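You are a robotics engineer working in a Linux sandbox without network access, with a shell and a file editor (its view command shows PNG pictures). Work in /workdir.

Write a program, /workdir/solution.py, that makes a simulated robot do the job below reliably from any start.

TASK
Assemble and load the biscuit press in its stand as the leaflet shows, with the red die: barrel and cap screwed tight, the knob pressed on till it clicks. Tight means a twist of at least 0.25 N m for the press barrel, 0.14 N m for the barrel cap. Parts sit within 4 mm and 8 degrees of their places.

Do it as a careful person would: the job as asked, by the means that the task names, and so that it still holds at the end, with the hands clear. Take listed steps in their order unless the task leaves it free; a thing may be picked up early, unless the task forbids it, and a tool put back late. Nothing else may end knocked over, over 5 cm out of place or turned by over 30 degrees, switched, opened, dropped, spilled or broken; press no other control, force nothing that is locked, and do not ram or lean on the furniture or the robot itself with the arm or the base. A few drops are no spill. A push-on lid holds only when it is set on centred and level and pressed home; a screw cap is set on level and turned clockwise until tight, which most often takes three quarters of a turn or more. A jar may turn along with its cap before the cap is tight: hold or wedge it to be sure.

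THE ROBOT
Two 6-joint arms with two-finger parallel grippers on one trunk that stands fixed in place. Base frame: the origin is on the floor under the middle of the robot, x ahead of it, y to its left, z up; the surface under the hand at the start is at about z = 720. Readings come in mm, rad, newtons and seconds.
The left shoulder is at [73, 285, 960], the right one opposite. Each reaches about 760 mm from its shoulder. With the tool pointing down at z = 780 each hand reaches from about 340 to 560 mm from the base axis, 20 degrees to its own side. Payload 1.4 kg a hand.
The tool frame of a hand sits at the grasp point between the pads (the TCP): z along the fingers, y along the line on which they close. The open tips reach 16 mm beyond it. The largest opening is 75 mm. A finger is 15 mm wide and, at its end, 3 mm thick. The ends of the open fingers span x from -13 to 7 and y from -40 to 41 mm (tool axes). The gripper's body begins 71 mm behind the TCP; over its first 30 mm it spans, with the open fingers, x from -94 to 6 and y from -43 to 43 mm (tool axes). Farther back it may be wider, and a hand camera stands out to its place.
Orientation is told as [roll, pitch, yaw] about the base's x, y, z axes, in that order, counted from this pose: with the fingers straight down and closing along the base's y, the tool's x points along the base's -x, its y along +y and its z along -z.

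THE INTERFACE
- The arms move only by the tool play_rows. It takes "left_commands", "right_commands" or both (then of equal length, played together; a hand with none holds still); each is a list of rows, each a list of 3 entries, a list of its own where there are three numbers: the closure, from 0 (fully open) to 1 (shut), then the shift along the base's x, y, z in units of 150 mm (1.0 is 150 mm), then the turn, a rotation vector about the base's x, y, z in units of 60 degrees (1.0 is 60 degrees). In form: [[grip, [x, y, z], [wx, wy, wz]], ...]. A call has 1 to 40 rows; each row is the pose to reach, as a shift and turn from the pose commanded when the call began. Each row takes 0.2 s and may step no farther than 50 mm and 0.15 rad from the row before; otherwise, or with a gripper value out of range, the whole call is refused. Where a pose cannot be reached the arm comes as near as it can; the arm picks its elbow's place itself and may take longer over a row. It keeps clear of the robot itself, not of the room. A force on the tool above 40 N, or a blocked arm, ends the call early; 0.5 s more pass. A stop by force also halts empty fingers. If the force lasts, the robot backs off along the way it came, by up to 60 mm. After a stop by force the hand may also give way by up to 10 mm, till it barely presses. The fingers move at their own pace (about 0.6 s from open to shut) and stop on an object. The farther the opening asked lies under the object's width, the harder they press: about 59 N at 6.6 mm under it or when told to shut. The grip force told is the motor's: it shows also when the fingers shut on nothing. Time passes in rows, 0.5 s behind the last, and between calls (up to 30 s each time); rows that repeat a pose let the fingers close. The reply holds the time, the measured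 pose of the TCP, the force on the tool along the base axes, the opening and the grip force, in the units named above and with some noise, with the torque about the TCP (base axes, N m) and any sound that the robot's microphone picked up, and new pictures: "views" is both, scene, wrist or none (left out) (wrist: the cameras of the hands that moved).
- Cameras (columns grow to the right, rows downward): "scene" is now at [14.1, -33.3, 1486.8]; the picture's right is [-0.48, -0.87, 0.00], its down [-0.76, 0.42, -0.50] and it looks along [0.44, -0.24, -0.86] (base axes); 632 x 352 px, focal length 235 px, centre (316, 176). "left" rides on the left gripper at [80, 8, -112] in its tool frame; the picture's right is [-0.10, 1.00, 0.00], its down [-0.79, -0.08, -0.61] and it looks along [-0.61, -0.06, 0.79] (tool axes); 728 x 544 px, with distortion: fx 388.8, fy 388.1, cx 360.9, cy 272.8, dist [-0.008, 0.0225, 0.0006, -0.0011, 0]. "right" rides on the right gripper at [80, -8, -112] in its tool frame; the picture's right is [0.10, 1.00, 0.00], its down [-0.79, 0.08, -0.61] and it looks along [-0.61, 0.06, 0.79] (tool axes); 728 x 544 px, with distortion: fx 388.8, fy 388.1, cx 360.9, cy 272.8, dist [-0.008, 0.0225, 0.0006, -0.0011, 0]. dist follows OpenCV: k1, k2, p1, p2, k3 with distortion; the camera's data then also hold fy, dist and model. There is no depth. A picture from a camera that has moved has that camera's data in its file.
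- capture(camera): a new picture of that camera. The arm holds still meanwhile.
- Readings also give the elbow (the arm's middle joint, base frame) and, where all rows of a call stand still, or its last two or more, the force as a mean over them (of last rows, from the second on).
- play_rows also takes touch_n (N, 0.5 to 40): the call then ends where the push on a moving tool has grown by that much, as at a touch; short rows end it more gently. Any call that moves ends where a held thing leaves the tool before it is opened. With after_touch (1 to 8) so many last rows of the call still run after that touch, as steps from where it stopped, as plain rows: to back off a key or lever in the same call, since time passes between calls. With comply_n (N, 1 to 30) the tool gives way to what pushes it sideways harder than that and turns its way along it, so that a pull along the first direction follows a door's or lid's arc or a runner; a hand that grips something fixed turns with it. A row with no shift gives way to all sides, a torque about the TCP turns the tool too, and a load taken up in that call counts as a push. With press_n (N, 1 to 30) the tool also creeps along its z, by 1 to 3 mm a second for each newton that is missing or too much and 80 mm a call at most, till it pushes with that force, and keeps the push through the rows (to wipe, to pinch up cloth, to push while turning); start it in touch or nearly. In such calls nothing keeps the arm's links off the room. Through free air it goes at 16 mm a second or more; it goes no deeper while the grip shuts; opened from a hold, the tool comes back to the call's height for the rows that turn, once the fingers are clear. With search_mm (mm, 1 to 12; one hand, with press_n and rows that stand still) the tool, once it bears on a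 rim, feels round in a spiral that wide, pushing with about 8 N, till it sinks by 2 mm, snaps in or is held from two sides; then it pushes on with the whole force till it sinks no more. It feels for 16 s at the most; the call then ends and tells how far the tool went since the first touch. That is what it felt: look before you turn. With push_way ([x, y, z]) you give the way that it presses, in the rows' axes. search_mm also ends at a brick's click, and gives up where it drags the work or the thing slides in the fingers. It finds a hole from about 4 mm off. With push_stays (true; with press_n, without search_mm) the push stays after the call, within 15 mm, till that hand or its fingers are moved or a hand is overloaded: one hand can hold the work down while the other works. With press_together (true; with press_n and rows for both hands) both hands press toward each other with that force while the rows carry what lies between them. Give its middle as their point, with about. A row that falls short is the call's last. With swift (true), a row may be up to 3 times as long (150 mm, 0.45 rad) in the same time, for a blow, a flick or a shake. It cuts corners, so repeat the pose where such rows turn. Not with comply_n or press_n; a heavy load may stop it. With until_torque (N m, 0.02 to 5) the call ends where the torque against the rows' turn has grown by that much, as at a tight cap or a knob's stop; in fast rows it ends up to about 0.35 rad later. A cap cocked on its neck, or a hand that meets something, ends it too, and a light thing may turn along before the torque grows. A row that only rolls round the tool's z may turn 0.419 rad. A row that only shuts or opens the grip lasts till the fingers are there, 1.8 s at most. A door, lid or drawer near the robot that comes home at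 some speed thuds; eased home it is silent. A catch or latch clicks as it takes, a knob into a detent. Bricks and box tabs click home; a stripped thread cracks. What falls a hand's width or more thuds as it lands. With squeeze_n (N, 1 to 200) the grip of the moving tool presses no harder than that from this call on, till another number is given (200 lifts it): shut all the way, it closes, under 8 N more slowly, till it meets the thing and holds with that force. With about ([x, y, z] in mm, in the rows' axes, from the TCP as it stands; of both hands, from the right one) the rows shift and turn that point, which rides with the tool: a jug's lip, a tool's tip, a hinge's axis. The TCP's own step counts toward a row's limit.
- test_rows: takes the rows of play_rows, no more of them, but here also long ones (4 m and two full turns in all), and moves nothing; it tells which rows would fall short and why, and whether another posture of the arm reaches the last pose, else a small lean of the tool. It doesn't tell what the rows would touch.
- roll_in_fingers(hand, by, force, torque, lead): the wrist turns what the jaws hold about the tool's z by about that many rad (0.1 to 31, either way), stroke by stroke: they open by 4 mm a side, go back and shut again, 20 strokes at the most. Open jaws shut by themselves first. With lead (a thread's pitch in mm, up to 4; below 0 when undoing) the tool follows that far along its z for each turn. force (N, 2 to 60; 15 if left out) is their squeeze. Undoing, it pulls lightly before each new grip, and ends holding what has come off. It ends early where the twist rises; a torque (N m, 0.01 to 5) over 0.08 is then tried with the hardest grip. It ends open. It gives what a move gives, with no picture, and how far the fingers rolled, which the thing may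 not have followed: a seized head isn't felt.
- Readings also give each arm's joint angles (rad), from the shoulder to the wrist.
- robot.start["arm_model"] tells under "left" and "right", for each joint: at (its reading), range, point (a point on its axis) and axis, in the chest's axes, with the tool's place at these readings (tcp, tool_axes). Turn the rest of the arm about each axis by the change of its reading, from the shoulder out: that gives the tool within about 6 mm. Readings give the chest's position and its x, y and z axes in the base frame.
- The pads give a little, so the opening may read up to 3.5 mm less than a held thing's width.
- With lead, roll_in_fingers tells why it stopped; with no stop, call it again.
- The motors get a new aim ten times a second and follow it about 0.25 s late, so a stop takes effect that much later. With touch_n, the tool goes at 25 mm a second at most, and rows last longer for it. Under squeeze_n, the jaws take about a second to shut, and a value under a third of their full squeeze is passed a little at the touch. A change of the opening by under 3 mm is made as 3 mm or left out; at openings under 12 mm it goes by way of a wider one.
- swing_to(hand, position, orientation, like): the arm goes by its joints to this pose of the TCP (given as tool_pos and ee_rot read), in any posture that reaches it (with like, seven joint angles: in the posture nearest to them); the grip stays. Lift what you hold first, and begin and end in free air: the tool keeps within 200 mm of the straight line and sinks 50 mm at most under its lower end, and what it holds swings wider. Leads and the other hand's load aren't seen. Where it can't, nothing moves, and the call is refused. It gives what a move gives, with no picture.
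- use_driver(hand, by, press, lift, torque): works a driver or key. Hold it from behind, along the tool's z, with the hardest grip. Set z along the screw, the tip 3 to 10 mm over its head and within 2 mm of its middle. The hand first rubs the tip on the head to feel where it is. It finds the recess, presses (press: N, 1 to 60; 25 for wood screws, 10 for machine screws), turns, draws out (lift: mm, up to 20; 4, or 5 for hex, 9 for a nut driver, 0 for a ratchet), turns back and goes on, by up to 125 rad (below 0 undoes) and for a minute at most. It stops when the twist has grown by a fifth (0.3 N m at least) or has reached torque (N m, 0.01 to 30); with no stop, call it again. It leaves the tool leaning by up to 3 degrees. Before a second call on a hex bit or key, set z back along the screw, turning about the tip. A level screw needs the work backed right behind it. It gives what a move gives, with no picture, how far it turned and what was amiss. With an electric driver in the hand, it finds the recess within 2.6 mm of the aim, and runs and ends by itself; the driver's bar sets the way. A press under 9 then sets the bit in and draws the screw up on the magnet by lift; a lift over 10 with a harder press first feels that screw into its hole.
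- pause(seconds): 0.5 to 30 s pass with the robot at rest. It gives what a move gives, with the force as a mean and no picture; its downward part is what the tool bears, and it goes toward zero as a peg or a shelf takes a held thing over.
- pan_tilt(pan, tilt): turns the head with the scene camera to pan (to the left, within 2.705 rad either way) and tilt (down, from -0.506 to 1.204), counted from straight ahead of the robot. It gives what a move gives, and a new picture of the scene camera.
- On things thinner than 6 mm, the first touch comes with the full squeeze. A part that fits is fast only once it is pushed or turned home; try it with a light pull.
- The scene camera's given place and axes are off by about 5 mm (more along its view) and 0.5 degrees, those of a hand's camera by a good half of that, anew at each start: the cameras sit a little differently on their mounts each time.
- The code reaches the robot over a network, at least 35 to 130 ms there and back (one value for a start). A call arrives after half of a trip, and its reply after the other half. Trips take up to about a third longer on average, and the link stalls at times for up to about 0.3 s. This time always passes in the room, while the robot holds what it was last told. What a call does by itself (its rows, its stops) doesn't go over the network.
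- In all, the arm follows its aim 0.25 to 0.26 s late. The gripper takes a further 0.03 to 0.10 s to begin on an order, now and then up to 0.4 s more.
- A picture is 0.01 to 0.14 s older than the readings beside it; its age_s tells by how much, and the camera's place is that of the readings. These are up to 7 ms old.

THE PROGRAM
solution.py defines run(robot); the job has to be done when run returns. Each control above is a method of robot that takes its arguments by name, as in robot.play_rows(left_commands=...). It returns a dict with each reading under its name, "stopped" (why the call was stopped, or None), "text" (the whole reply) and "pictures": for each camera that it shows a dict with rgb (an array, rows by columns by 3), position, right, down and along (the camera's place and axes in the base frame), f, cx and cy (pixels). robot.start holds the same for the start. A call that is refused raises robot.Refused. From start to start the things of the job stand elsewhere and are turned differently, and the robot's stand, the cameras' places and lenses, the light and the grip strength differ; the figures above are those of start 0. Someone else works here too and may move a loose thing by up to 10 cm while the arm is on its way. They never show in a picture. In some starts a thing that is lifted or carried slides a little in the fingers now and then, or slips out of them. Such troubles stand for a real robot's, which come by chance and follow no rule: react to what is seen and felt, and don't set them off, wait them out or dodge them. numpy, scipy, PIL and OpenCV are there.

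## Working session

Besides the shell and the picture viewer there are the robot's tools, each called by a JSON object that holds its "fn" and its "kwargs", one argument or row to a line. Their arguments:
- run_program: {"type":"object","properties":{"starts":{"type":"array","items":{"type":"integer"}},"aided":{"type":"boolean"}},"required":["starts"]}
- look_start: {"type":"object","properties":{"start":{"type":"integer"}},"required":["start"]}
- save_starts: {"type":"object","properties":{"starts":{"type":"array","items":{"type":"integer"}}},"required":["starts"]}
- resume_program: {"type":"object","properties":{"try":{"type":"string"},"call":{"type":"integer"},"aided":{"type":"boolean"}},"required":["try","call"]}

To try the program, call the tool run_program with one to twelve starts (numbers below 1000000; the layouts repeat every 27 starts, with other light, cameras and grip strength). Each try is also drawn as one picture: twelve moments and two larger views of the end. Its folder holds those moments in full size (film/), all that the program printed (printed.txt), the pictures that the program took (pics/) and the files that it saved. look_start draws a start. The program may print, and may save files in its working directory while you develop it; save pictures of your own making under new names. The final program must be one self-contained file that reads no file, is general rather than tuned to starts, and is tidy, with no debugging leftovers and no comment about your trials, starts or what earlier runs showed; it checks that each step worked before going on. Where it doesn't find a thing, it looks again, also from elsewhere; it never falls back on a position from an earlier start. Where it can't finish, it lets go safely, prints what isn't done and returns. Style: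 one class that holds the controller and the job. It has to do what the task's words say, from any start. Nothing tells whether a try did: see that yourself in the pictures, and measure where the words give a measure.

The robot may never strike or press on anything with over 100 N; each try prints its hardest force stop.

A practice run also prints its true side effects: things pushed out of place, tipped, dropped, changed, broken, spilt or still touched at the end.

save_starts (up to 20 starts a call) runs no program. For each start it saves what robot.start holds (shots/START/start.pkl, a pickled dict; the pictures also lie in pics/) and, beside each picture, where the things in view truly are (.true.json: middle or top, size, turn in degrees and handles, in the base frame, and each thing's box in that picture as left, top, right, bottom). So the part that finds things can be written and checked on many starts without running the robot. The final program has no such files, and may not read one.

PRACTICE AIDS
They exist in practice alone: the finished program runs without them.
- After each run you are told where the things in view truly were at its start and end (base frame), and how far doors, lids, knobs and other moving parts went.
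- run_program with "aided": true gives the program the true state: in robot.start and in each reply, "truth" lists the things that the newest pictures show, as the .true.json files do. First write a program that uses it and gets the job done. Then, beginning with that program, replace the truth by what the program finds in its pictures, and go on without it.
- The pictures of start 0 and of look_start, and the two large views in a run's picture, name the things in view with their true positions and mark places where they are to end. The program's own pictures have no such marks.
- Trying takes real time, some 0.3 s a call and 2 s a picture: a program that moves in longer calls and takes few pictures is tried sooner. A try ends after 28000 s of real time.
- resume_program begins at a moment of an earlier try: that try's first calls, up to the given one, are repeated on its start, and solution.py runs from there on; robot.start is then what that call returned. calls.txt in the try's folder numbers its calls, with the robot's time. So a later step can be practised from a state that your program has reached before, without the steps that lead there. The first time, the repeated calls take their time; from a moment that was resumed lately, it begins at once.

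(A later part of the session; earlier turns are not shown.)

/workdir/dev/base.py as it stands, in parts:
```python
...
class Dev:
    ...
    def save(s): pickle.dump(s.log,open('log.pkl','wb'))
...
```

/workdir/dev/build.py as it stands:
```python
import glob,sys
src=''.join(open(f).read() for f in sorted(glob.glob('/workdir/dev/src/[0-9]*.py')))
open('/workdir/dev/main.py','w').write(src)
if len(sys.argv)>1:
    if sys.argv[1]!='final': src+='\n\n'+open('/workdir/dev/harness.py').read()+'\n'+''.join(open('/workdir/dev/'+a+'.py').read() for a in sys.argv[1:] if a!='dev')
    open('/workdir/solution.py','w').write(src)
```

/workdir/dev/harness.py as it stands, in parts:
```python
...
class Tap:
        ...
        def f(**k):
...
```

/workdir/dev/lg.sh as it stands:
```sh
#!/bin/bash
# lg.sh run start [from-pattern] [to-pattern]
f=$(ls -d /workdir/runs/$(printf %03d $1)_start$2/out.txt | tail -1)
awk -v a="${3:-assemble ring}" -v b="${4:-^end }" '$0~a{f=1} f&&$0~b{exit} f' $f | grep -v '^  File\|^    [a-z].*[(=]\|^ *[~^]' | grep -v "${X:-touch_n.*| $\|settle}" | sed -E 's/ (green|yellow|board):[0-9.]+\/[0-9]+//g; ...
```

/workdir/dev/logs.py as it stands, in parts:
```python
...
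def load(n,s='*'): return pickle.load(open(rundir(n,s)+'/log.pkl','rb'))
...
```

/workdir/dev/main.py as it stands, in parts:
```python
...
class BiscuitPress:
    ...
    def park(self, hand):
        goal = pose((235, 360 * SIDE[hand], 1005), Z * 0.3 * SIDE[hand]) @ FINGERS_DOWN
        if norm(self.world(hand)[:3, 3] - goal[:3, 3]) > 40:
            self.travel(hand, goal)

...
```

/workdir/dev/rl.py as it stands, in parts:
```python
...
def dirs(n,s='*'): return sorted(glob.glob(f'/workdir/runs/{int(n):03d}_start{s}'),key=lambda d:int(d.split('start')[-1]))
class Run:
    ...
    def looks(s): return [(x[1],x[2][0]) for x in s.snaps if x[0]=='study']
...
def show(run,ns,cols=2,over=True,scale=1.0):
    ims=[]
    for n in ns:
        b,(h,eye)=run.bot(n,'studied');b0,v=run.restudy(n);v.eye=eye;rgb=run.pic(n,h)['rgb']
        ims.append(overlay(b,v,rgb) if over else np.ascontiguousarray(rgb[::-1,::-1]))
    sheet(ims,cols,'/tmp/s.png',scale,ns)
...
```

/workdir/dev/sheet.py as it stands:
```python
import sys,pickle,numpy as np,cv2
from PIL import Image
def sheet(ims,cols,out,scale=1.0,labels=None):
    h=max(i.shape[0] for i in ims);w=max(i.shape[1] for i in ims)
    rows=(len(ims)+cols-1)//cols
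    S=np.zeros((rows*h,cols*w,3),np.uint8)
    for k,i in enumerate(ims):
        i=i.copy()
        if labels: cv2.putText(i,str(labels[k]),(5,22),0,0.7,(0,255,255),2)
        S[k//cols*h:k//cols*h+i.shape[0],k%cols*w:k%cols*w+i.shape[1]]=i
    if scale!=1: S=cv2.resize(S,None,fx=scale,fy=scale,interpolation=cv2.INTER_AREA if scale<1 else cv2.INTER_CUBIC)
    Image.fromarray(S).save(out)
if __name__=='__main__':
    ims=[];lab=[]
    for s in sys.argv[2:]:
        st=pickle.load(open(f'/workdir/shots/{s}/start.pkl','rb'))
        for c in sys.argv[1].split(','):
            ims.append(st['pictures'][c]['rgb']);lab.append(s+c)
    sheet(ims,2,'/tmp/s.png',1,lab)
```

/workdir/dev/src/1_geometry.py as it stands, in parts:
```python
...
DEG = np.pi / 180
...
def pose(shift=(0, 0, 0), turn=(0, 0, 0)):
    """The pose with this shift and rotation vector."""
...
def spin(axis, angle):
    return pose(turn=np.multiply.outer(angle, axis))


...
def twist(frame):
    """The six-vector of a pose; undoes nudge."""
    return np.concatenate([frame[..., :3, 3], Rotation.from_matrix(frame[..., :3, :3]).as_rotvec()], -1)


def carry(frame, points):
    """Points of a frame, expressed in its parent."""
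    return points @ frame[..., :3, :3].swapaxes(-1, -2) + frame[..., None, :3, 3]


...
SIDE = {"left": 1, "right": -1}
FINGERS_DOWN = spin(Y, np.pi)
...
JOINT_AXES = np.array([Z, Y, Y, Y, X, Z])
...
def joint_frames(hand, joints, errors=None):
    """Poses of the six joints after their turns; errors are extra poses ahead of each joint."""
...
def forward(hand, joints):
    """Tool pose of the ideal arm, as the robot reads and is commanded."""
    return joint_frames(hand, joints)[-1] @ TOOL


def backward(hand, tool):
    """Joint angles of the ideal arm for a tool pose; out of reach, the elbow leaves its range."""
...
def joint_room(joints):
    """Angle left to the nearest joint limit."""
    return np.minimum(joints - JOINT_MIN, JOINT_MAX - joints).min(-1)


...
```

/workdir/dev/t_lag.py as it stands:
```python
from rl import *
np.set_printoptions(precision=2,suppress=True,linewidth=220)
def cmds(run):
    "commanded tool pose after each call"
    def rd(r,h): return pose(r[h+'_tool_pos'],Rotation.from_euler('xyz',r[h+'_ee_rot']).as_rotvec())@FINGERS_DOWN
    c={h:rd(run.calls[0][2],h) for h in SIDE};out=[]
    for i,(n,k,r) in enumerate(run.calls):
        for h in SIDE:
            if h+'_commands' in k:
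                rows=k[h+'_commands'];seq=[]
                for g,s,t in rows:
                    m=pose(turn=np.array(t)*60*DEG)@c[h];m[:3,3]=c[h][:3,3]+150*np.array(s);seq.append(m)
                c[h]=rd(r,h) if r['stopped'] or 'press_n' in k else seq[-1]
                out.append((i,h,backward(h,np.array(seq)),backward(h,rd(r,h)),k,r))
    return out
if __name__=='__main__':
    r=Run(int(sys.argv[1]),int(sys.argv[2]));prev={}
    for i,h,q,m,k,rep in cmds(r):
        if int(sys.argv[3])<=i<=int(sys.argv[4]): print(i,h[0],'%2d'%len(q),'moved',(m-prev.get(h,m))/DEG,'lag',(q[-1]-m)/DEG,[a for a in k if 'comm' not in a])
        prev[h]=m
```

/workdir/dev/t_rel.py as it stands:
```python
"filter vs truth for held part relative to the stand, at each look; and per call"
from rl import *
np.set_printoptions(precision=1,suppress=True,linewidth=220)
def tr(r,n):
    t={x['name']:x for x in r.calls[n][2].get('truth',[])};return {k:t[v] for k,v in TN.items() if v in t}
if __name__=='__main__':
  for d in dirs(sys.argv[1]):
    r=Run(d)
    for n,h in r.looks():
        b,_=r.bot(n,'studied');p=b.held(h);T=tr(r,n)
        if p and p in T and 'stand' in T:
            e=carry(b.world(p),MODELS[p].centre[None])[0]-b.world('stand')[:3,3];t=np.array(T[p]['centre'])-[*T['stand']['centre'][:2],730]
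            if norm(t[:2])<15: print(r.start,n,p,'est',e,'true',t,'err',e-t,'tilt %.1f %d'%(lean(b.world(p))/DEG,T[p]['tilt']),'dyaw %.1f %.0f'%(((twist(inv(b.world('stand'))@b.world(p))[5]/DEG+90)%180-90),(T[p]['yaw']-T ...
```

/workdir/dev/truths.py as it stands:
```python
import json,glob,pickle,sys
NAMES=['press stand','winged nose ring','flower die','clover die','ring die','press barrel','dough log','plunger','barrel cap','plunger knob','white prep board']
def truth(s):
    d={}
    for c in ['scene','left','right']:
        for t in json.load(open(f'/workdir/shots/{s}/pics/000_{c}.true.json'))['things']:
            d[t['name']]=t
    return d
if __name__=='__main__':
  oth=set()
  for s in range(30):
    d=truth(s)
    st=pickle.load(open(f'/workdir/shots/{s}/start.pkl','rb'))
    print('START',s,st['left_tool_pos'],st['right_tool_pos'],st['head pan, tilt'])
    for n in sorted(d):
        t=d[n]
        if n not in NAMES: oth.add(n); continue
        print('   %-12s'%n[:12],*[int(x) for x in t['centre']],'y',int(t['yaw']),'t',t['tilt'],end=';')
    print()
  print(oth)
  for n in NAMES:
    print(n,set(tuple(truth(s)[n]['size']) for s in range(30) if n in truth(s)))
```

```bash
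cd /workdir/dev && python - <<'E'
from rl import *
from t_rel import tr
r=Run(12,26);last=None
for n in list(range(204,247))+list(range(355,389)):
    T=tr(r,n);o=' '.join('%s %s/%d'%(k,np.array(T[k]['foot_top_z']).astype(int),T[k]['tilt']) for k in('barrel','dough','plunger','cap','knob') if k in T and abs(T[k]['centre'][0]-543)<20)
    if o!=last: print(n,o,r.calls[n][2]['right_gripper_width'])
    last=o
print(r.calls[386][2]['text'][-300:]);print([k for k in r.calls[386][2]])
E
X='touch_n.*| $\|settle\|look\|until_torque.*| $\|turn [0-9]\|open \|squeeze_n.: 25' W=200 ./lg.sh 12 24 | grep -v 'plan\|assemble\|let_go\|insert\|seen'
```

```text
204 barrel [759 859]/0 34.2
207 barrel [759 859]/0 dough [874 945]/1 33.9
209 barrel [759 859]/0 dough [862 933]/1 33.9
210 barrel [759 859]/0 dough [863 934]/1 33.9
212 barrel [759 859]/0 dough [864 934]/0 33.9
213 barrel [759 859]/0 dough [863 934]/0 33.9
214 barrel [759 859]/0 dough [861 932]/1 33.9
215 barrel [759 859]/0 dough [866 936]/0 33.9
216 barrel [759 859]/0 dough [856 926]/0 33.9
217 barrel [759 859]/0 dough [800 870]/1 33.9
220 barrel [759 859]/0 dough [759 829]/0 61.8
232 barrel [759 859]/0 dough [759 829]/0 plunger [879 947]/3 9.0
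233 barrel [759 859]/0 dough [759 829]/0 plunger [879 948]/3 9.0
234 barrel [759 859]/0 dough [759 829]/0 plunger [866 932]/1 9.0
235 barrel [759 859]/0 dough [759 829]/0 plunger [864 931]/1 9.0
237 barrel [759 859]/0 dough [759 829]/0 plunger [865 931]/0 9.0
238 barrel [759 859]/0 dough [759 829]/0 plunger [864 930]/0 9.0
240 barrel [759 859]/0 dough [759 829]/0 plunger [865 931]/0 9.0
241 barrel [759 859]/0 dough [759 829]/0 plunger [857 923]/0 9.0
242 barrel [759 860]/0 dough [759 829]/0 plunger [837 903]/0 9.0
243 barrel [759 859]/0 dough [759 829]/0 plunger [836 903]/0 9.0
244 barrel [759 859]/0 dough [759 829]/0 plunger [837 903]/0 9.0
355 barrel [759 860]/0 dough [759 829]/0 plunger [836 903]/1 cap [848 868]/0 57.0
356 barrel [759 860]/0 dough [759 829]/0 plunger [836 903]/1 cap [848 868]/1 57.0
357 barrel [759 860]/0 dough [759 829]/0 plunger [836 903]/1 cap [848 868]/0 57.0
358 barrel [759 860]/0 dough [759 829]/0 plunger [836 903]/1 cap [848 868]/1 57.0
359 barrel [759 859]/0 dough [759 829]/0 plunger [836 903]/1 cap [848 867]/0 75.0
372 barrel [759 859]/0 dough [759 829]/0 plunger [836 903]/1 cap [848 867]/0 knob [928 959]/1 34.5
373 barrel [759 859]/0 dough [759 829]/0 plunger [836 903]/1 cap [848 867]/0 knob [928 958]/1 34.5
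374 barrel [759 859]/0 dough [759 829]/0 plunger [836 903]/1 cap [848 867]/0 knob [906 935]/0 34.5
375 barrel [759 859]/0 dough [759 829]/0 plunger [836 903]/1 cap [848 867]/0 knob [912 942]/1 34.5
377 barrel [759 859]/0 dough [759 829]/0 plunger [836 903]/1 cap [848 867]/0 knob [903 933]/0 34.5
378 barrel [759 859]/0 dough [759 829]/0 plunger [836 903]/1 cap [848 867]/0 knob [907 937]/1 34.5
379 barrel [759 859]/0 dough [759 829]/0 plunger [836 903]/1 cap [848 867]/0 knob [901 931]/1 34.5
380 barrel [759 859]/0 dough [759 829]/0 plunger [836 903]/1 cap [848 867]/0 knob [906 936]/0 34.5
381 barrel [759 859]/0 dough [759 829]/0 plunger [836 903]/1 cap [848 867]/0 knob [896 925]/0 34.5
382 barrel [759 859]/0 dough [759 829]/0 plunger [834 901]/1 cap [848 867]/0 knob [890 920]/1 34.5
384 barrel [759 859]/0 dough [756 826]/0 plunger [823 890]/0 cap [848 867]/0 knob [878 909]/1 34.5
385 barrel [759 861]/2 dough [751 823]/2 plunger [813 881]/2 cap [848 870]/2 knob [868 899]/3 34.5
386 dough [758 840]/20 34.5
387 dough [759 841]/20 34.5
388 barrel [759 859]/0 dough [758 828]/0 plunger [827 893]/0 cap [848 867]/0 knob [881 910]/0 58.5
 [0.367, 0.73, 0.0, 1.229, 0.497, 1.576, 0.035]
right_elbow: [242.7, -230.0, 1157.0]
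right joints allow a turn about the tool's z of: [2.094, -2.094]
chest position: [-0.4, -0.1, 959.9]
chest axes: [[1.0, 0.0, 0.0004], [0.0, 1.0, 0.0], [-0.0004, 0.0, 1.0]]
head pan, tilt: [-0.002, 1.052]
heard: snap
['stopped', 'text', 't', 'left_tool_pos', 'left_ee_rot', 'left_wrist_force', 'left_mean force', 'left_moment', 'left_gripper_width', 'left_finger_force', 'left_joint angles', 'left_elbow', 'right_tool_pos', 'right_ee_rot', 'right_wrist_force', 'right_mean force', 'right_moment', 'right_gripper_width', 'right_finger_force', 'right_joint angles', 'right_elbow', "right joints allow a turn about the tool's z of", 'chest position', 'chest axes', 'head pan, tilt', 'heard', 'truth', 'pictures']
#24 t48 pick ring R{cost=2.40 hand=left spot=None tilt=22.50}
   #34 left 1 {'squeeze_n': 60} F [-0.5, 0.7, 0.5] M [-0.03, -0.02, 0.0] w 56.7 55.3 | 
    pecked ring [ 0.24 -0.54 27.79] [0.34 0.11] F [0.7, -0.5, 2.6] [-0.03, 0.03, -0.02]
    pecked ring [-0.11  0.83 24.3 ] [0.33 0.05] F [-2.8, 1.8, 0.9] [0.04, 0.02, 0.01]
    lowered ring [-0.33  0.14 16.47] [ 0.46 -0.03] F [0.8, -0.2, 2.0] [-0.03, -0.03, 0.0]
#54 t130 lower left ring 0.00 28 16 -> True 30.0s
    released ring [-0.02  0.23 16.09] [0.14 0.13] F None None
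#59 t136 pick die R{cost=1.75 hand=left spot=None tilt=15.00}
   #67 left 1 {'squeeze_n': 20} F [-0.2, 0.4, 0.3] M [0.0, -0.03, -0.02] w 46.9 16.7 | 
    pecked die [ 0.65 -0.62 22.29] [0.16 0.25] F [0.2, 0.9, 1.8] [0.05, -0.02, 0.0]
    lowered die [ 0.46 -0.54 21.78] [0.18 0.09] F [-6.2, 4.7, 2.8] [-0.04, -0.04, -0.03]
#80 t182 lower left die 3.67 24.30 21 -> True 11.8s
    released die [-0.32 -0.56  2.56] [0.44 0.85] F None None
#85 t188 pick barrel R{cost=3.26 hand=left spot=None tilt=60.00}
   #92 left 1 {'squeeze_n': 60} F [0.4, -0.5, 0.6] M [0.02, -0.04, 0.01] w 53.5 55.9 | 
    pecked barrel [ 0.58 -0.61 22.76] [0.11 0.21] F [-1.2, 1.6, 0.4] [-0.01, 0.04, 0.02]
    pecked barrel [ 0.2   0.52 20.6 ] [0.23 0.06] F [-0.5, -0.4, 0.0] [0.06, 0.09, -0.01]
    lowered barrel [ 0.88  0.06 20.27] [ 0.29 -0.13] F [-0.5, -2.0, 1.4] [0.0, 0.21, 0.05]
#110 t239 lower left barrel 4.45 24.30 14 -> True 24.9s
#111 t239 screw left barrel
    released barrel [-0.18 -0.48 13.59] [ 0.15 -0.04] F None None
#206 t437 pick dough R{cost=4.35 hand=left spot=None tilt=60.00}
   #214 left 1 {'squeeze_n': 4} F [-2.0, 1.2, 0.4] M [-0.04, -0.02, 0.0] w 35.0 4.4 | 
    pecked dough [ 0.22  0.25 96.29] [0.19 0.04] F [0.4, 0.2, -0.9] [0.0, 0.01, -0.01]
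    lowered dough [-0.63  0.46 40.25] [0.06 0.16] F [0.8, -0.6, 0.8] [0.08, -0.02, -0.02]
#226 t480 lower left dough 1.57 100 42 -> True 12.8s
    released dough [0.02 0.04 0.01] [0.28 0.02] F None None
#231 t490 pick plunger R{cost=5.46 hand=right spot=[ 377.6 -169.2  730. ]<0 tilt=0.00}
   #241 right 1 {'squeeze_n': 30} F [1.6, -0.1, 0.5] M [-0.03, 0.01, 0.02] w 8.8 35.6 | 
#243 t519 set_down right plunger [ 377.6 -169.2  730. ]<0
#251 t531 pick plunger R{cost=1.41 hand=right spot=None tilt=15.00}
   #259 right 1 {'squeeze_n': 30} F [1.0, -0.1, -0.3] M [-0.01, 0.07, 0.04] w 8.8 34.5 | 
    pecked plunger [  0.79  -0.2  107.91] [-0.71 -0.39] F [0.2, -0.9, 10.4] [-0.13, 0.06, -0.02]
    pecked plunger [  1.5    1.02 107.79] [-0.82 -0.51] F [2.4, 0.0, 14.4] [-0.18, 0.07, -0.01]
    pecked plunger [  2.39   2.48 107.3 ] [-0.95 -0.86] F [-0.9, -0.2, 15.7] [-0.14, 0.04, 0.01]
    pecked plunger [  3.26   1.73 107.21] [-1.4  -1.27] F [-5.6, -2.9, 14.5] [-0.15, -0.07, -0.02]
    pecked plunger [  2.54   1.91 107.55] [-1.9  -1.48] F [-0.6, -0.1, 17.6] [-0.14, 0.01, 0.02]
    pecked plunger [  2.68   1.65 107.57] [-1.9  -1.34] F [-2.1, -1.1, 20.4] [-0.14, -0.02, 0.02]
    pecked plunger [  1.14   0.73 106.21] [-1.95 -1.51] F [-1.0, -0.2, 21.9] [-0.1, -0.05, 0.0]
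    pecked plunger [ -0.85  -0.38 103.75] [-1.83 -1.04] F [-0.7, 0.5, 23.1] [-0.1, -0.05, -0.04]
    pecked plunger [ -1.17  -0.47 103.9 ] [-1.37 -1.31] F [-2.1, 0.9, 25.4] [-0.1, -0.03, -0.03]
    pecked plunger [ -1.67  -0.95 104.08] [-0.81 -1.01] F [-2.0, 0.8, 25.4] [-0.1, 0.05, -0.01]
    pecked plunger [ -1.74  -0.38 103.  ] [-0.78 -0.46] F [-3.1, 0.1, 25.8] [-0.01, -0.03, -0.03]
    pecked plunger [-8.66 -5.19 53.85] [3.14 1.95] F [3.8, 2.6, 3.8] [0.1, -0.08, 0.03]
    lowered plunger [-4.88 -3.28 46.7 ] [2.1  1.26] F [4.9, 4.1, 11.4] [0.02, 0.1, -0.03]
#347 t722 lower right plunger 4.97 100 70 -> True 362.0s
    released plunger [-0.43  0.89 73.22] [-0.11  0.24] F None None
#352 t727 pick cap R{cost=1.93 hand=right spot=None tilt=15.00}
   #353 right 22 {} F [-0.7, 0.6, 1.1] M [-0.01, -0.1, 0.01] w 29.7 0.0 | stops so far: 1, the hardest at 40 N STOP row 19 (right hand): the force on the tool passed its limit at 40 N (the readings ar
Traceback (most recent call last):
InterruptedError: STOP row 19 (right hand): the force on the tool passed its limit at 40 N (the readings are from after the stop)
```

```bash
cd /workdir/dev && python - <<'E'
from rl import *
from t_rel import tr
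r=Run(12,24);last=None
for n in list(range(222,353)):
    T=tr(r,n);o=' '.join('%s %s %s/%d'%(k,np.array(T[k]['centre'][:2]).astype(int),np.array(T[k]['foot_top_z']).astype(int),T[k]['tilt']) for k in('dough','plunger') if k in T and abs(T[k]['centre'][0]-461)<20)
    if o!=last and (n<275 or n>335): print(n,o,r.calls[n][2]['left_gripper_width'],r.calls[n][2].get('heard'))
    last=o
ns=[n for n,h in r.looks() if 218<n<270];print(ns)
show(r,[227,231,[n for n in ns if n>259][1],ns[-1]],2,over=False,scale=0.8)
E
```

```text
222 dough [462 -51] [862 932]/1 34.6 None
223 dough [462 -50] [862 932]/1 34.6 None
224 dough [463 -51] [863 934]/1 34.6 None
225 dough [463 -51] [856 927]/1 34.6 None
226 dough [462 -51] [801 871]/1 34.6 None
228 dough [462 -51] [800 871]/1 34.6 None
229 dough [460 -51] [759 829]/0 37.8 None
230 dough [445 -38] [763 850]/25 38.1 None
231 dough [445 -38] [764 850]/25 38.1 None
232 dough [463 -50] [761 841]/12 61.6 None
262 dough [463 -50] [761 841]/12 plunger [462 -55] [886 952]/0 61.6 None
264 dough [462 -50] [761 841]/12 plunger [462 -53] [870 936]/0 61.6 None
266 dough [462 -50] [761 841]/12 plunger [461 -53] [869 936]/0 61.6 None
267 dough [462 -50] [761 841]/12 plunger [462 -53] [870 936]/0 61.6 None
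268 dough [462 -50] [761 841]/12 plunger [462 -53] [869 936]/1 61.6 None
269 dough [462 -50] [761 841]/12 plunger [462 -53] [869 936]/0 61.6 None
270 dough [461 -50] [761 841]/12 plunger [462 -53] [869 936]/1 61.6 None
271 dough [462 -50] [761 841]/11 plunger [462 -52] [869 936]/0 61.6 None
272 dough [461 -49] [761 841]/11 plunger [462 -52] [869 936]/0 61.6 None
274 dough [461 -49] [761 841]/11 plunger [462 -52] [869 936]/1 61.6 None
336 dough [456 -47] [760 839]/11 plunger [464 -50] [869 935]/0 61.6 None
337 dough [456 -47] [760 839]/11 plunger [464 -50] [868 935]/0 61.6 None
338 dough [456 -47] [760 839]/10 plunger [465 -49] [868 935]/0 61.6 None
339 dough [455 -47] [760 839]/11 plunger [462 -51] [868 935]/1 61.6 None
340 dough [455 -47] [760 839]/11 plunger [464 -50] [868 935]/1 61.6 None
341 dough [455 -47] [760 839]/11 plunger [464 -50] [868 935]/0 61.6 None
342 dough [455 -47] [760 839]/10 plunger [464 -49] [868 935]/1 61.6 None
343 dough [461 -52] [754 826]/2 plunger [460 -54] [820 887]/2 61.6 None
344 dough [461 -52] [753 825]/1 plunger [460 -54] [818 885]/1 61.6 None
345 dough [461 -52] [754 825]/2 plunger [460 -54] [818 885]/2 61.6 None
346 dough [461 -52] [752 824]/2 plunger [459 -54] [816 883]/2 61.6 None
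347 dough [462 -51] [750 820]/0 plunger [461 -53] [811 877]/0 61.6 None
349 dough [463 -51] [752 822]/0 plunger [462 -52] [815 881]/0 61.6 None
350 dough [463 -51] [756 826]/0 plunger [462 -52] [823 889]/0 61.6 None
351 dough [442 -64] [786 858]/2 plunger [445 -64] [854 921]/2 61.6 None
352 dough [442 -64] [786 858]/2 plunger [445 -64] [854 922]/2 61.6 None
[221, 227, 231, 234, 236, 243, 245, 251, 253, 255, 261, 263, 265]
```

View /tmp/s.png

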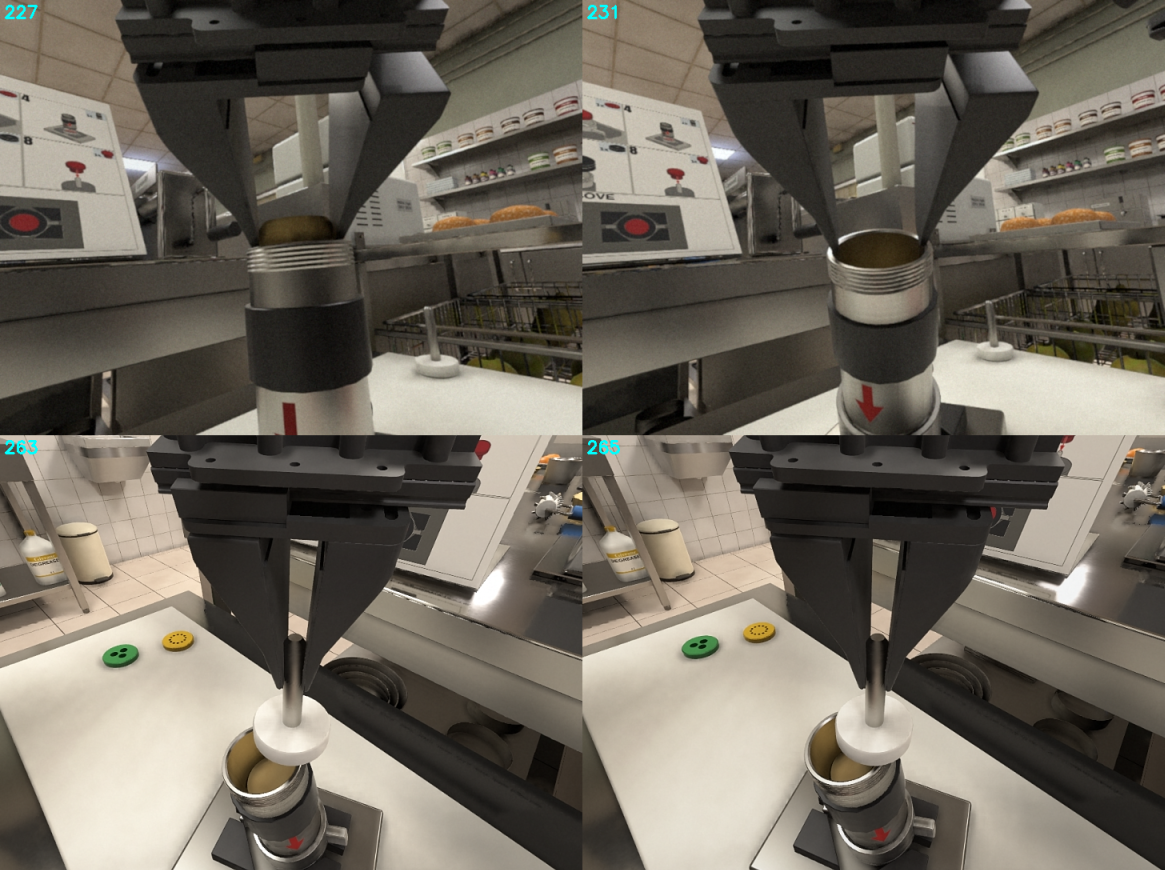

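```bash
cd /workdir/dev && W=170 ./lg.sh 12 4 'find stand' | grep -v 'pecked' | sed -n '12,32p'; W=170 X=settle ./lg.sh 12 5 | sed -n '1,26p'; python - <<'E'
from rl import *
r=Run(12,4);L=[n for n,h in r.looks() if n>24];show(r,L[:1]+L[3:4],2,scale=0.8);a=np.array(Image.open('/tmp/s.png'))
r=Run(12,5);L=[n for n,h in r.looks() if n>24];show(r,L[:2],2,scale=0.8);b=np.array(Image.open('/tmp/s.png'))
Image.fromarray(np.vstack([a,b])).save('/tmp/s.png')
E
```

```text
#24 t46 find green die 10 views None -> True 0.8s
#24 t46 find yellow die 10 views None -> True 1.1s
#24 t46 find die 10 views None -> True 1.2s
#24 t46 find knob 10 views None -> True 0.9s
#24 t46 find dough 10 views (0,90) -> True 6.5s
#24 t46 find cap 10 views None -> True 1.4s
#24 t46 find barrel 10 views (0,90) -> True 13.7s
#24 t46 find ring 10 views None -> True 11.5s
#24 t46 find plunger 10 views None -> True 1.9s
#24 t46 assemble ring
#24 t46 plan ring -> R{cost=1.65 hand=left spot=None tilt=7.50} 0.3s
#24 t46 pick ring R{cost=1.65 hand=left spot=None tilt=7.50}
   #27 look left stand:0.53/2 die:0.90/0 dough:0.99/0 ring:0.74/1 plunger:0.50/0
   #29 look left stand:0.48/1 die:0.70/0 !ring:0.00/0
#29 t75 find ring 1 views -> True 0.7s
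#29 t75 plan ring -> R{cost=1.65 hand=left spot=None tilt=7.50} 0.2s
#29 t75 pick ring R{cost=1.65 hand=left spot=None tilt=7.50}
   #31 look left stand:0.74/8 die:0.81/1 barrel:0.80/0 ring:0.67/1
   #33 look left stand:0.70/1 dough:0.87/1 cap:0.64/0 ring:0.60/1
   #38 left 1 {'squeeze_n': 60} F [-1.6, 0.6, 5.9] M [0.26, 0.02, 0.03] w 56.5 59.7 | 
   #40 look left stand:0.73/5 dough:0.90/0 cap:0.66/0 ring:0.52/2
#24 t46 assemble ring
#24 t46 plan ring -> R{cost=2.05 hand=left spot=None tilt=7.50} 0.5s
#24 t46 pick ring R{cost=2.05 hand=left spot=None tilt=7.50}
   #27 look left stand:0.79/1 knob:0.90/0 ring:0.54/0 plunger:0.67/0
   #28 left 6 {'touch_n': 15} F [1.1, 0.0, 0.9] M [0.02, 0.07, 0.01] w 75.0 0.1 | left hand out of reach, approached as far as the arm can: row 4 (row 4: the arm would me
   #29 look left stand:0.82/7 dough:0.91/0 !barrel:0.27/3 ring:0.53/0 plunger:0.55/0
   #30 left 8 {'touch_n': 15} F [2.7, -1.7, 0.1] M [0.05, 0.07, 0.02] w 75.0 0.0 | 
   #34 left 1 {'squeeze_n': 60} F [0.4, -0.3, 0.8] M [-0.01, 0.02, 0.0] w 0.0 34.9 | 
#34 t88 let_go left ring
#37 t93 plan ring -> R{cost=2.05 hand=left spot=None tilt=7.50} 0.2s
#37 t93 pick ring R{cost=2.05 hand=left spot=None tilt=7.50}
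   #39 look left stand:0.81/2 die:0.53/0 dough:0.85/2 barrel:0.64/0 ring:0.52/0 plunger:0.52/0
   #40 left 10 {'touch_n': 15} F [0.9, 0.1, 2.7] M [0.05, 0.07, -0.02] w 74.7 0.0 | 
   #41 look left stand:0.82/2 die:0.63/0 dough:0.85/0 barrel:0.57/1 ring:0.52/0 plunger:0.53/0
   #42 left 9 {'touch_n': 15} F [-0.5, 0.1, 0.3] M [0.03, -0.02, 0.04] w 74.7 0.1 | 
   #46 left 1 {'squeeze_n': 60} F [-1.1, -0.1, -0.2] M [-0.01, 0.0, 0.03] w 0.0 41.6 | 
#46 t116 let_go left ring
#49 t120 plan ring -> R{cost=2.04 hand=left spot=None tilt=7.50} 0.2s
#49 t120 pick ring R{cost=2.04 hand=left spot=None tilt=7.50}
   #51 look left stand:0.81/3 die:0.59/0 dough:0.87/1 barrel:0.61/0 ring:0.51/0 plunger:0.53/0
   #52 left 10 {'touch_n': 15} F [1.1, -1.8, 0.4] M [0.06, 0.03, 0.05] w 75.0 0.0 | 
   #53 look left stand:0.85/1 die:0.61/1 dough:0.88/0 barrel:0.61/1 ring:0.51/0 plunger:0.50/0
   #54 left 9 {'touch_n': 15} F [-1.7, 1.1, 1.1] M [-0.03, -0.05, 0.08] w 75.0 0.0 | 
   #58 left 1 {'squeeze_n': 60} F [0.5, 0.4, 0.2] M [-0.03, -0.01, 0.0] w 0.0 37.9 | 
#58 t143 let_go left ring
#61 t148 plan ring -> R{cost=2.04 hand=left spot=None tilt=7.50} 0.2s
```

View /tmp/s.png

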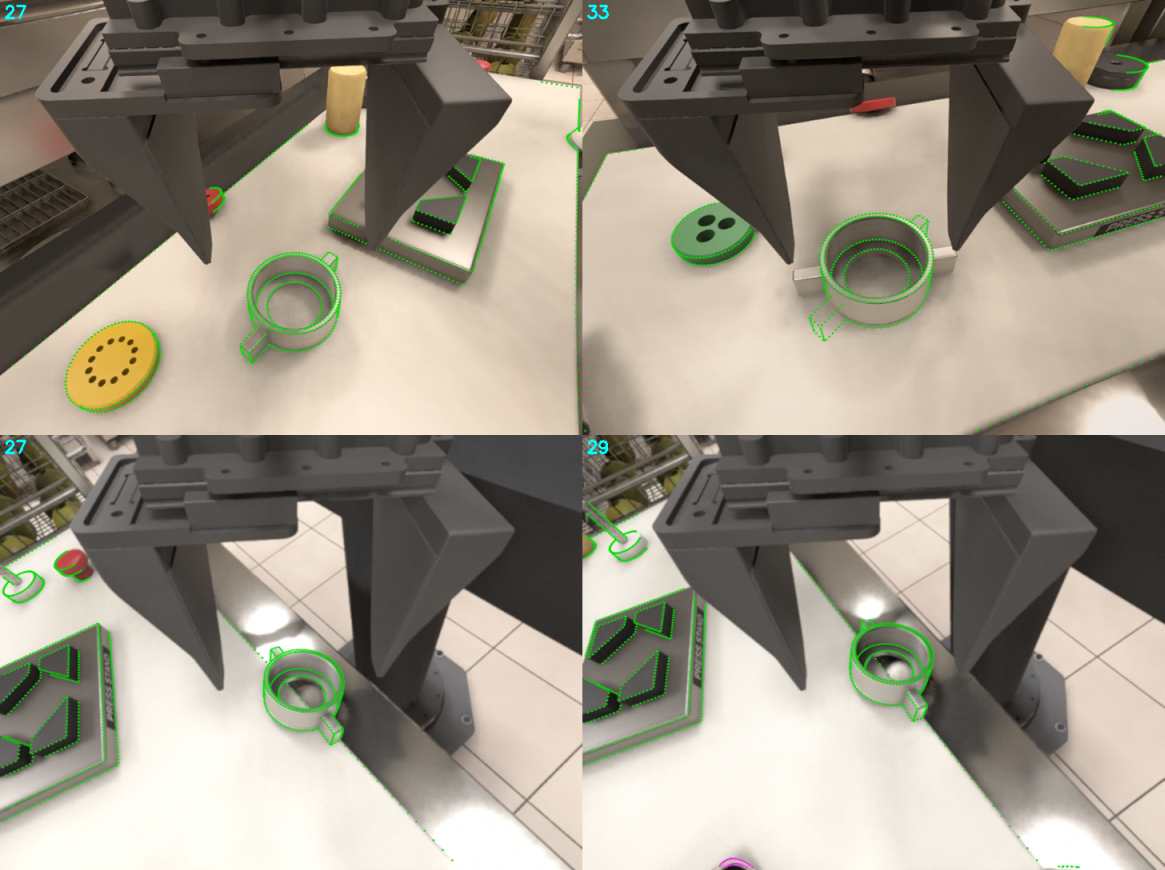

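```bash
cd /workdir/dev && grep -h "out of reach" ../runs/012_start5/out.txt | cut -c1-700 | head -2; python - <<'E'
from rl import *
from t_lag import cmds
np.set_printoptions(precision=1,suppress=True,linewidth=220)
r=Run(12,5)
for i,h,q,m,k,rep in cmds(r):
    if 26<=i<=33: print(i,q[-1]/DEG,m/DEG,rep['left_tool_pos'],rep['left_elbow'])
print({k:v for k,v in r.calls[28][2].items() if k not in('truth','text','pictures') and 'left_' not in k and 'right_' not in k})
import glob,collections
c=collections.Counter()
for d in dirs(12)+dirs(10)+dirs(9):
    for i,(n,k,rep) in enumerate(Run(d).calls):
        for l in rep.get('text','').split('\n'):
            if 'reach' in l: print(d[-11:],i,l[:330])
E
```

```text
   #28 left 6 {'touch_n': 15} F [1.1, 0.0, 0.9] M [0.02, 0.07, 0.01] w 75.0 0.1 | left hand out of reach, approached as far as the arm can: row 4 (row 4: the arm would meet the robot's body; short by 3.0 mm and 0.017 rad)
26 [-59.6  -3.6 152.1  15.1   7.6 -79.2] [-50.7  -4.6 147.   22.6   6.2 -70.9] [259.9, 149.7, 835.2] [59.0, 301.0, 1222.9]
27 [-59.6  -3.6 152.1  15.1   7.6 -79.2] [-50.7  -4.6 146.9  22.6   6.3 -70.8] [259.9, 149.8, 835.2] [59.0, 301.0, 1222.9]
28 [-59.1   7.5 154.4   2.2   7.9 -82.7] [-47.2   0.5 146.5  19.    6.3 -68.2] [271.5, 158.7, 819.7] [75.0, 283.9, 1224.1]
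29 [-59.1   7.5 154.4   2.2   7.9 -82.7] [-47.1   0.5 146.4  19.    6.3 -68.2] [271.6, 158.8, 819.8] [75.0, 283.9, 1224.1]
30 [-58.   14.7 154.7  -5.4   7.7 -83.8] [-46.2   6.2 147.3  12.6   6.2 -69.4] [277.6, 158.5, 798.2] [93.0, 265.1, 1222.1]
31 [-57.9  14.3 154.4  -5.1   7.4 -83.6] [-46.2   6.1 147.2  12.5   5.9 -69.4] [277.8, 156.5, 798.6] [93.0, 265.1, 1222.1]
32 [-58.5  14.9 155.   -5.7   8.  -84.2] [-46.7   6.6 147.9  12.    6.8 -69.9] [275.6, 160.0, 795.7] [94.1, 264.1, 1221.9]
33 [-59.1  15.5 155.6  -6.3   8.4 -84.8] [-47.    6.9 148.4  11.6   7.7 -69.9] [274.7, 162.4, 794.1] [95.0, 261.8, 1221.9]
{'stopped': None, 't': 76.9, 'left hand out of reach, approached as far as the arm can': "row 4 (row 4: the arm would meet the robot's body; short by 3.0 mm and 0.017 rad)", "left joints allow a turn about the tool's z of": [0.0, -3.491], 'chest position': [0.0, -0.0, 960.1], 'chest axes': [[1.0, 0.0, 0.0], [0.0, 1.0, 0.0], [0.0, 0.0, 1.0]], 'head pan, tilt': [0.002, 1.049]}
/012_start5 26 left hand out of reach, approached as far as the arm can: row 25 (row 25: the arm would meet the robot's body; short by 3.0 mm and 0.035 rad)
/012_start5 28 left hand out of reach, approached as far as the arm can: row 4 (row 4: the arm would meet the robot's body; short by 3.0 mm and 0.017 rad)
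/012_start5 32 left hand out of reach, approached as far as the arm can: row 2 (row 2: the arm would meet the robot's body; short by 3.0 mm and 0.017 rad)
/012_start5 33 left hand out of reach, approached as far as the arm can: row 2 (row 2: the arm would meet the robot's body; short by 6.0 mm and 0.035 rad)
/012_start5 45 left hand out of reach, approached as far as the arm can: row 2 (row 2: the arm would meet the robot's body; short by 4.0 mm and 0.035 rad)
/012_start5 57 left hand out of reach, approached as far as the arm can: row 2 (row 2: the arm would meet the robot's body; short by 3.0 mm and 0.017 rad)
/012_start5 69 left hand out of reach, approached as far as the arm can: row 2 (row 2: the arm would meet the robot's body; short by 4.0 mm and 0.035 rad)
/012_start5 93 left hand out of reach, approached as far as the arm can: row 2 (row 2: the arm would meet the robot's body; short by 3.0 mm and 0.017 rad)
/012_start5 105 left hand out of reach, approached as far as the arm can: row 2 (row 2: the arm would meet the robot's body; short by 3.0 mm and 0.017 rad)
/012_start5 117 left hand out of reach, approached as far as the arm can: row 2 (row 2: the arm would meet the robot's body; short by 3.0 mm and 0.017 rad)
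/010_start3 43 right hand out of reach, approached as far as the arm can: row 1 (row 1: the arm can't take that pose from this posture; short by 0.0 mm and 0.052 rad)
009_start22 12 left hand out of reach, approached as far as the arm can: row 6 (row 6: the arm would meet the robot's body; short by 6.0 mm and 0.017 rad)
```

```bash
cd /workdir/dev
python - <<'E'
from rl import *
from t_lag import cmds
np.set_printoptions(precision=2,suppress=True,linewidth=220)
r=Run(12,24);A=[];B=[]
for i,h,q,m,k,rep in cmds(r):
    if 262<=i<=347 and h=='right' and not rep['stopped']:
        fr=joint_frames(h,m);p=forward(h,m)[:3,3];F=np.array(rep[h+'_wrist_force']);M=np.array(rep[h+'_moment'])
        A.append([(f[:3,:3]@ax)@(np.cross((p-f[:3,3])/1000,F)+M) for f,ax in zip(fr,JOINT_AXES)]);B.append(q[-1]-m)
A=np.array(A);B=np.array(B)
for j in range(6):
    c=np.polyfit(A[:,j],B[:,j],1);print(j,'kp %.1f'%(-1/c[0]),'off %.2f'%(c[1]/DEG),'res %.2f'%(np.std(B[:,j]-np.polyval(c,A[:,j]))/DEG),'range',A[:,j].min().round(2),A[:,j].max().round(2))
E
cat > x_body.py <<'E'
def body(b):
    D = []; rng = np.random.default_rng(int(b.reply['left_tool_pos'][0] * 10))
    for h in SIDE: b.park(h)
    for i in range(260):
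        h = ('left', 'right')[i % 2]; c = b.command[h]
        while True:
            y, z = rng.uniform(-150, 420) * SIDE[h], rng.uniform(740, 930); bearing = np.arctan2(y - 300 * SIDE[h], 220)
            R = spin(Z, rng.uniform(-np.pi, np.pi)) @ spin(Y, rng.uniform(0, 50) * DEG); R = R @ spin(Z, -twist(R)[5] + bearing + rng.uniform(-1.9, 1.9)) @ FINGERS_DOWN
            T = pose(np.c_[np.linspace(370, 150, 30), np.full(30, y), np.full(30, z)]) @ R; q = backward(h, T); ok = joint_room(q) > 0.03
            n = np.r_[ok, False].argmin()
            if n > 14: break
        path = forward(h, np.vstack([np.linspace(backward(h, c), q[0], 10)[1:-1], q[:n]]))
        rows = [[0, s, t] for s, t in zip(((path[:, :3, 3] - c[:3, 3]) / 150).tolist(), (twist(path @ inv(c))[:, 3:] / (60 * DEG)).tolist())]
        try: r = b.robot.r.test_rows(**{h + '_commands': rows}); D.append((h, path, r['text']))
        except Exception as e: D.append((h, path, 'EXC ' + str(e)))
    pickle.dump(D, open('body.pkl', 'wb'))
E
python build.py x_body
```

```text
0 kp 193.8 off -0.08 res 0.14 range -0.6 1.1
1 kp 80.8 off 0.13 res 0.44 range -11.46 1.71
2 kp 87.9 off 0.43 res 0.52 range -6.98 2.59
3 kp 31.8 off 1.05 res 1.66 range -1.68 1.97
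4 kp 16.5 off -0.08 res 0.51 range -0.35 0.33
5 kp 38.8 off 0.12 res 0.15 range -0.12 0.11
```

{"fn": "run_program", "kwargs": {
  "starts": [5],
  "aided": true
}}

```text
start 5: the program ran to its end; ended at 22 s after 262 calls; force stops 0; side effects: none; picture: runs/013_start5/film.png
truly, at the start (base frame, mm): press stand middle [450.0, 0.0, 744.0], turned -105.0 degrees; winged nose ring middle [268.0, 139.0, 741.0], turned 87.0 degrees; flower die middle [270.0, 308.0, 734.0], turned -82.0 degrees; dough log middle [512.0, -272.0, 765.0], turned 65.0 degrees; plunger middle [445.0, -216.0, 763.0], turned 95.0 degrees; press barrel middle [449.0, 228.0, 757.0], turned -8.0 degrees; barrel cap middle [309.0, -87.0, 739.0], turned -113.0 degrees; plunger knob middle [375.0, -176.0, 744.0], turned 22.0 degrees; sugared doughnut middle [428.0, -519.0, 888.0]; sugared doughnut middle [430.0, -638.0, 888.0]; white prep board middle [415.0, 55.0, 725.0], turned -88.0 degrees; doughnut tray middle [475.0, -580.0, 878.0], turned -90.0 degrees; sugared doughnut middle [520.0, -521.0, 888.0]; clover die middle [411.0, 320.0, 734.0], turned -88.0 degrees; sugared doughnut middle [521.0, -638.0, 888.0]; ring die middle [491.0, 298.0, 734.0], turned -88.0 degrees
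truly, at the end (base frame, mm): press stand middle [450.0, 0.0, 744.0], turned -105.0 degrees; winged nose ring middle [268.0, 139.0, 741.0], turned 87.0 degrees; flower die middle [270.0, 308.0, 734.0], turned -82.0 degrees; dough log middle [512.0, -272.0, 765.0], turned 65.0 degrees; plunger middle [445.0, -216.0, 763.0], turned 95.0 degrees; press barrel middle [449.0, 228.0, 757.0], turned -8.0 degrees; barrel cap middle [309.0, -87.0, 739.0], turned -113.0 degrees; plunger knob middle [375.0, -176.0, 744.0], turned 22.0 degrees; sugared doughnut middle [428.0, -519.0, 888.0]; clover die middle [411.0, 320.0, 734.0], turned -88.0 degrees; sugared doughnut middle [520.0, -521.0, 888.0]; doughnut tray middle [475.0, -580.0, 878.0], turned -90.0 degrees; sugared doughnut middle [430.0, -638.0, 888.0]; ring die middle [491.0, 298.0, 734.0], turned -88.0 degrees; cooking apple middle [371.0, -474.0, 666.0], turned -8.0 degrees; sugared doughnut middle [521.0, -638.0, 888.0]
```

```bash
cd /workdir/dev && python - <<'E'
from rl import *
import re,collections
D=pickle.load(open('/workdir/runs/013_start5/body.pkl','rb'))
print(collections.Counter(re.sub(r'[-\d.]+','#',t)[:170] for h,p,t in D).most_common(5))
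rows=[]
for h,p,t in D:
    m=re.search(r'row (\d+)[^\n]*body',t)
    rows.append((h,p,int(m.group(1))-1 if m else None))
pickle.dump(rows,open('/tmp/body.pkl','wb'))
k=0
for h,p,n in rows:
    if n is not None and n>8 and k<28:
        k+=1;T=p[n];print(h[0],T[:3,3],'cam',carry(T,np.array([[87,0,-120.]]))[0],'fl',carry(T,np.array([[-44,0,-166.]]))[0],'q',backward(h,T)/DEG)
E
```

```text
[('every row is in reach', 39), ("right hand would fall short: row #, #, #, #, #, #, # (row #: the arm would meet the robot's body; short by # mm and # rad; no clear posture reaches the last pose from her", 18), ("right hand would fall short: row #, #, #, #, #, #, #, # (row #: the arm would meet the robot's body; short by # mm and # rad; no clear posture reaches the last pose from ", 17), ("left hand would fall short: row #, #, #, #, #, #, # (row #: the arm would meet the robot's body; short by # mm and # rad; no clear posture reaches the last pose from here", 14), ("left hand would fall short: row #, #, #, #, #, #, #, # (row #: the arm would meet the robot's body; short by # mm and # rad; no clear posture reaches the last pose from h", 11)]
r [210.7  18.7 829.7] cam [252.9 -82.1 929.9] fl [ 215.4   31.2 1000.9] q [ 64.9  26.3 106.3  41.3  10.1  44.4]
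l [195.5 218.4 844.7] cam [209.7 200.8 991.2] fl [294.2 305.  955.4] q [  1.3  19.  133.7  57.5 -19.4  44.8]
r [ 172.8 -212.6  852.4] cam [ 161.1 -303.3  969.1] fl [ 289.4 -250.3  972.7] q [ 12.2  14.8 133.2  58.7  27.6  23.4]
l [233.4 231.3 768.7] cam [184.6 202.1 905.6] fl [213.1 337.9 901.8] q [ 14.   12.7 164.5  -3.3 -26.2  62.9]
r [233.4  -5.  752.1] cam [ 239.5 -110.1  856.4] fl [225.1  11.  922.8] q [ 62.   33.8 116.4  20.8   3.2  33.4]
l [165.2 -98.9 759.6] cam [ 77.1 -81.8 877.6] fl [207.5 -67.1 922.9] q [-68.1  40.6 103.9  25.8  -3.3  71.2]
r [ 180.3 -106.7  853.1] cam [  87.4 -180.5  941.8] fl [ 201.  -153.9 1016.9] q [ 46.  -12.9 147.9  24.2  10.1 -25.3]
l [165.2 292.3 780.5] cam [105.1 221.5 896. ] fl [242.6 217.9 914.5] q [-24.2  21.2 145.3  38.2  21.   34.7]
l [203.1 165.9 785. ] cam [171.5  66.7 890.5] fl [253.4 162.3 949.2] q [-35.5  16.3 137.3  41.7   6.1  92. ]
r [ 233.4 -165.6  838.7] cam [ 130.2 -262.5  882.6] fl [ 156.5 -180.4  991.5] q [ 51.1 -26.2 165.3   4.1 -15.5   8.6]
l [233.4   7.  803.9] cam [165.6 132.5 844. ] fl [254.1 100.9 946.2] q [-45.7  15.7 143.8 -16.5 -26.2  10.3]
r [248.6 -13.8 828.9] cam [164.5 -61.7 941.1] fl [137.4  73.6 926.2] q [ 78.3  42.4  99.6  49.3 -46.1  13.2]
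l [180.3 409.6 846.4] cam [107.9 454.  967.8] fl [ 224.8  393.2 1011.5] q [ 29.5  -8.8 145.   46.3  -0.4 -57.8]
r [ 203.1 -100.7  765.4] cam [167.4   9.7 857.7] fl [279.6 -52.  911.3] q [ 48.5  41.7 108.4  61.2  -6.5 -91.6]
l [157.6 149.6 753.2] cam [144.5 179.6 897.8] fl [277.6 146.9 876. ] q [-35.1  37.7 129.1  36.8 -19.4  16.2]
r [ 233.4 -261.6  764.9] cam [ 177.7 -300.5  896.6] fl [ 193.5 -162.6  899.4] q [ 45.9  19.  154.1   9.6 -27.4  33.1]
r [ 157.6 -235.3  882.5] cam [ 217.3 -234.2 1018.2] fl [ 210.4 -367.2  979. ] q [-24.1   4.3 146.9  66.9  22.3 -61.7]
l [172.8 -33.5 752.9] cam [106.2 -16.  884.1] fl [239.2 -45.9 910.7] q [-62.6  44.2 100.2  40.2  -7.   49.4]
r [ 187.9 -173.7  797.7] cam [ 106.9 -115.2  907.1] fl [ 222.1 -165.9  965.8] q [ 39.6   5.  145.3  34.4  -8.4 -66.9]
l [187.9 169.7 885.1] cam [118.8 292.7 930.4] fl [ 112.2  202.5 1035.7] q [-61.9 -51.1 162.   31.   13.5 -17.2]
r [ 180.3 -109.2  766.3] cam [  87.1 -128.9  879.8] fl [ 210.  -179.2  920.3] q [ 38.8   9.8 159.1  -5.6  13.1 -56. ]
l [187.9 351.4 850.3] cam [168.2 399.  989.3] fl [292.6 337.4 985.8] q [  9.1  12.2 132.4  60.2   1.3 -37.4]
r [ 195.5 -383.3  781.3] cam [ 144.2 -354.7  917.4] fl [ 247.2 -446.6  932.4] q [-38.1  19.2 138.8  34.9   5.7  -1.9]
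r [ 157.6 -183.2  747.5] cam [  98.4 -156.6  880.7] fl [ 236.1 -159.   898.3] q [ 38.7  26.1 141.9  27.7   0.2 -42.1]
l [187.9 118.2 854. ] cam [116.   96.2 981.7] fl [ 217.4  187.4 1008.4] q [-35.6 -11.2 148.   33.  -11.   75.1]
r [ 225.9 -412.7  831.1] cam [ 285.7 -347.6  950.1] fl [ 197.9 -444.1  997.6] q [-46.3  -4.8 145.4  39.6  -0.7 -86.1]
l [195.5 399.1 868.3] cam [253.  328.9 985.5] fl [ 167.4  426.  1035.6] q [ 49.6 -19.6 146.4  51.7   1.6  81.3]
r [195.5 -76.9 850.5] cam [  66.7 -140.8  886.3] fl [ 125.4 -100.4 1005.5] q [ 71.9 -10.8 150.7  11.3 -29.4 -35.2]
```

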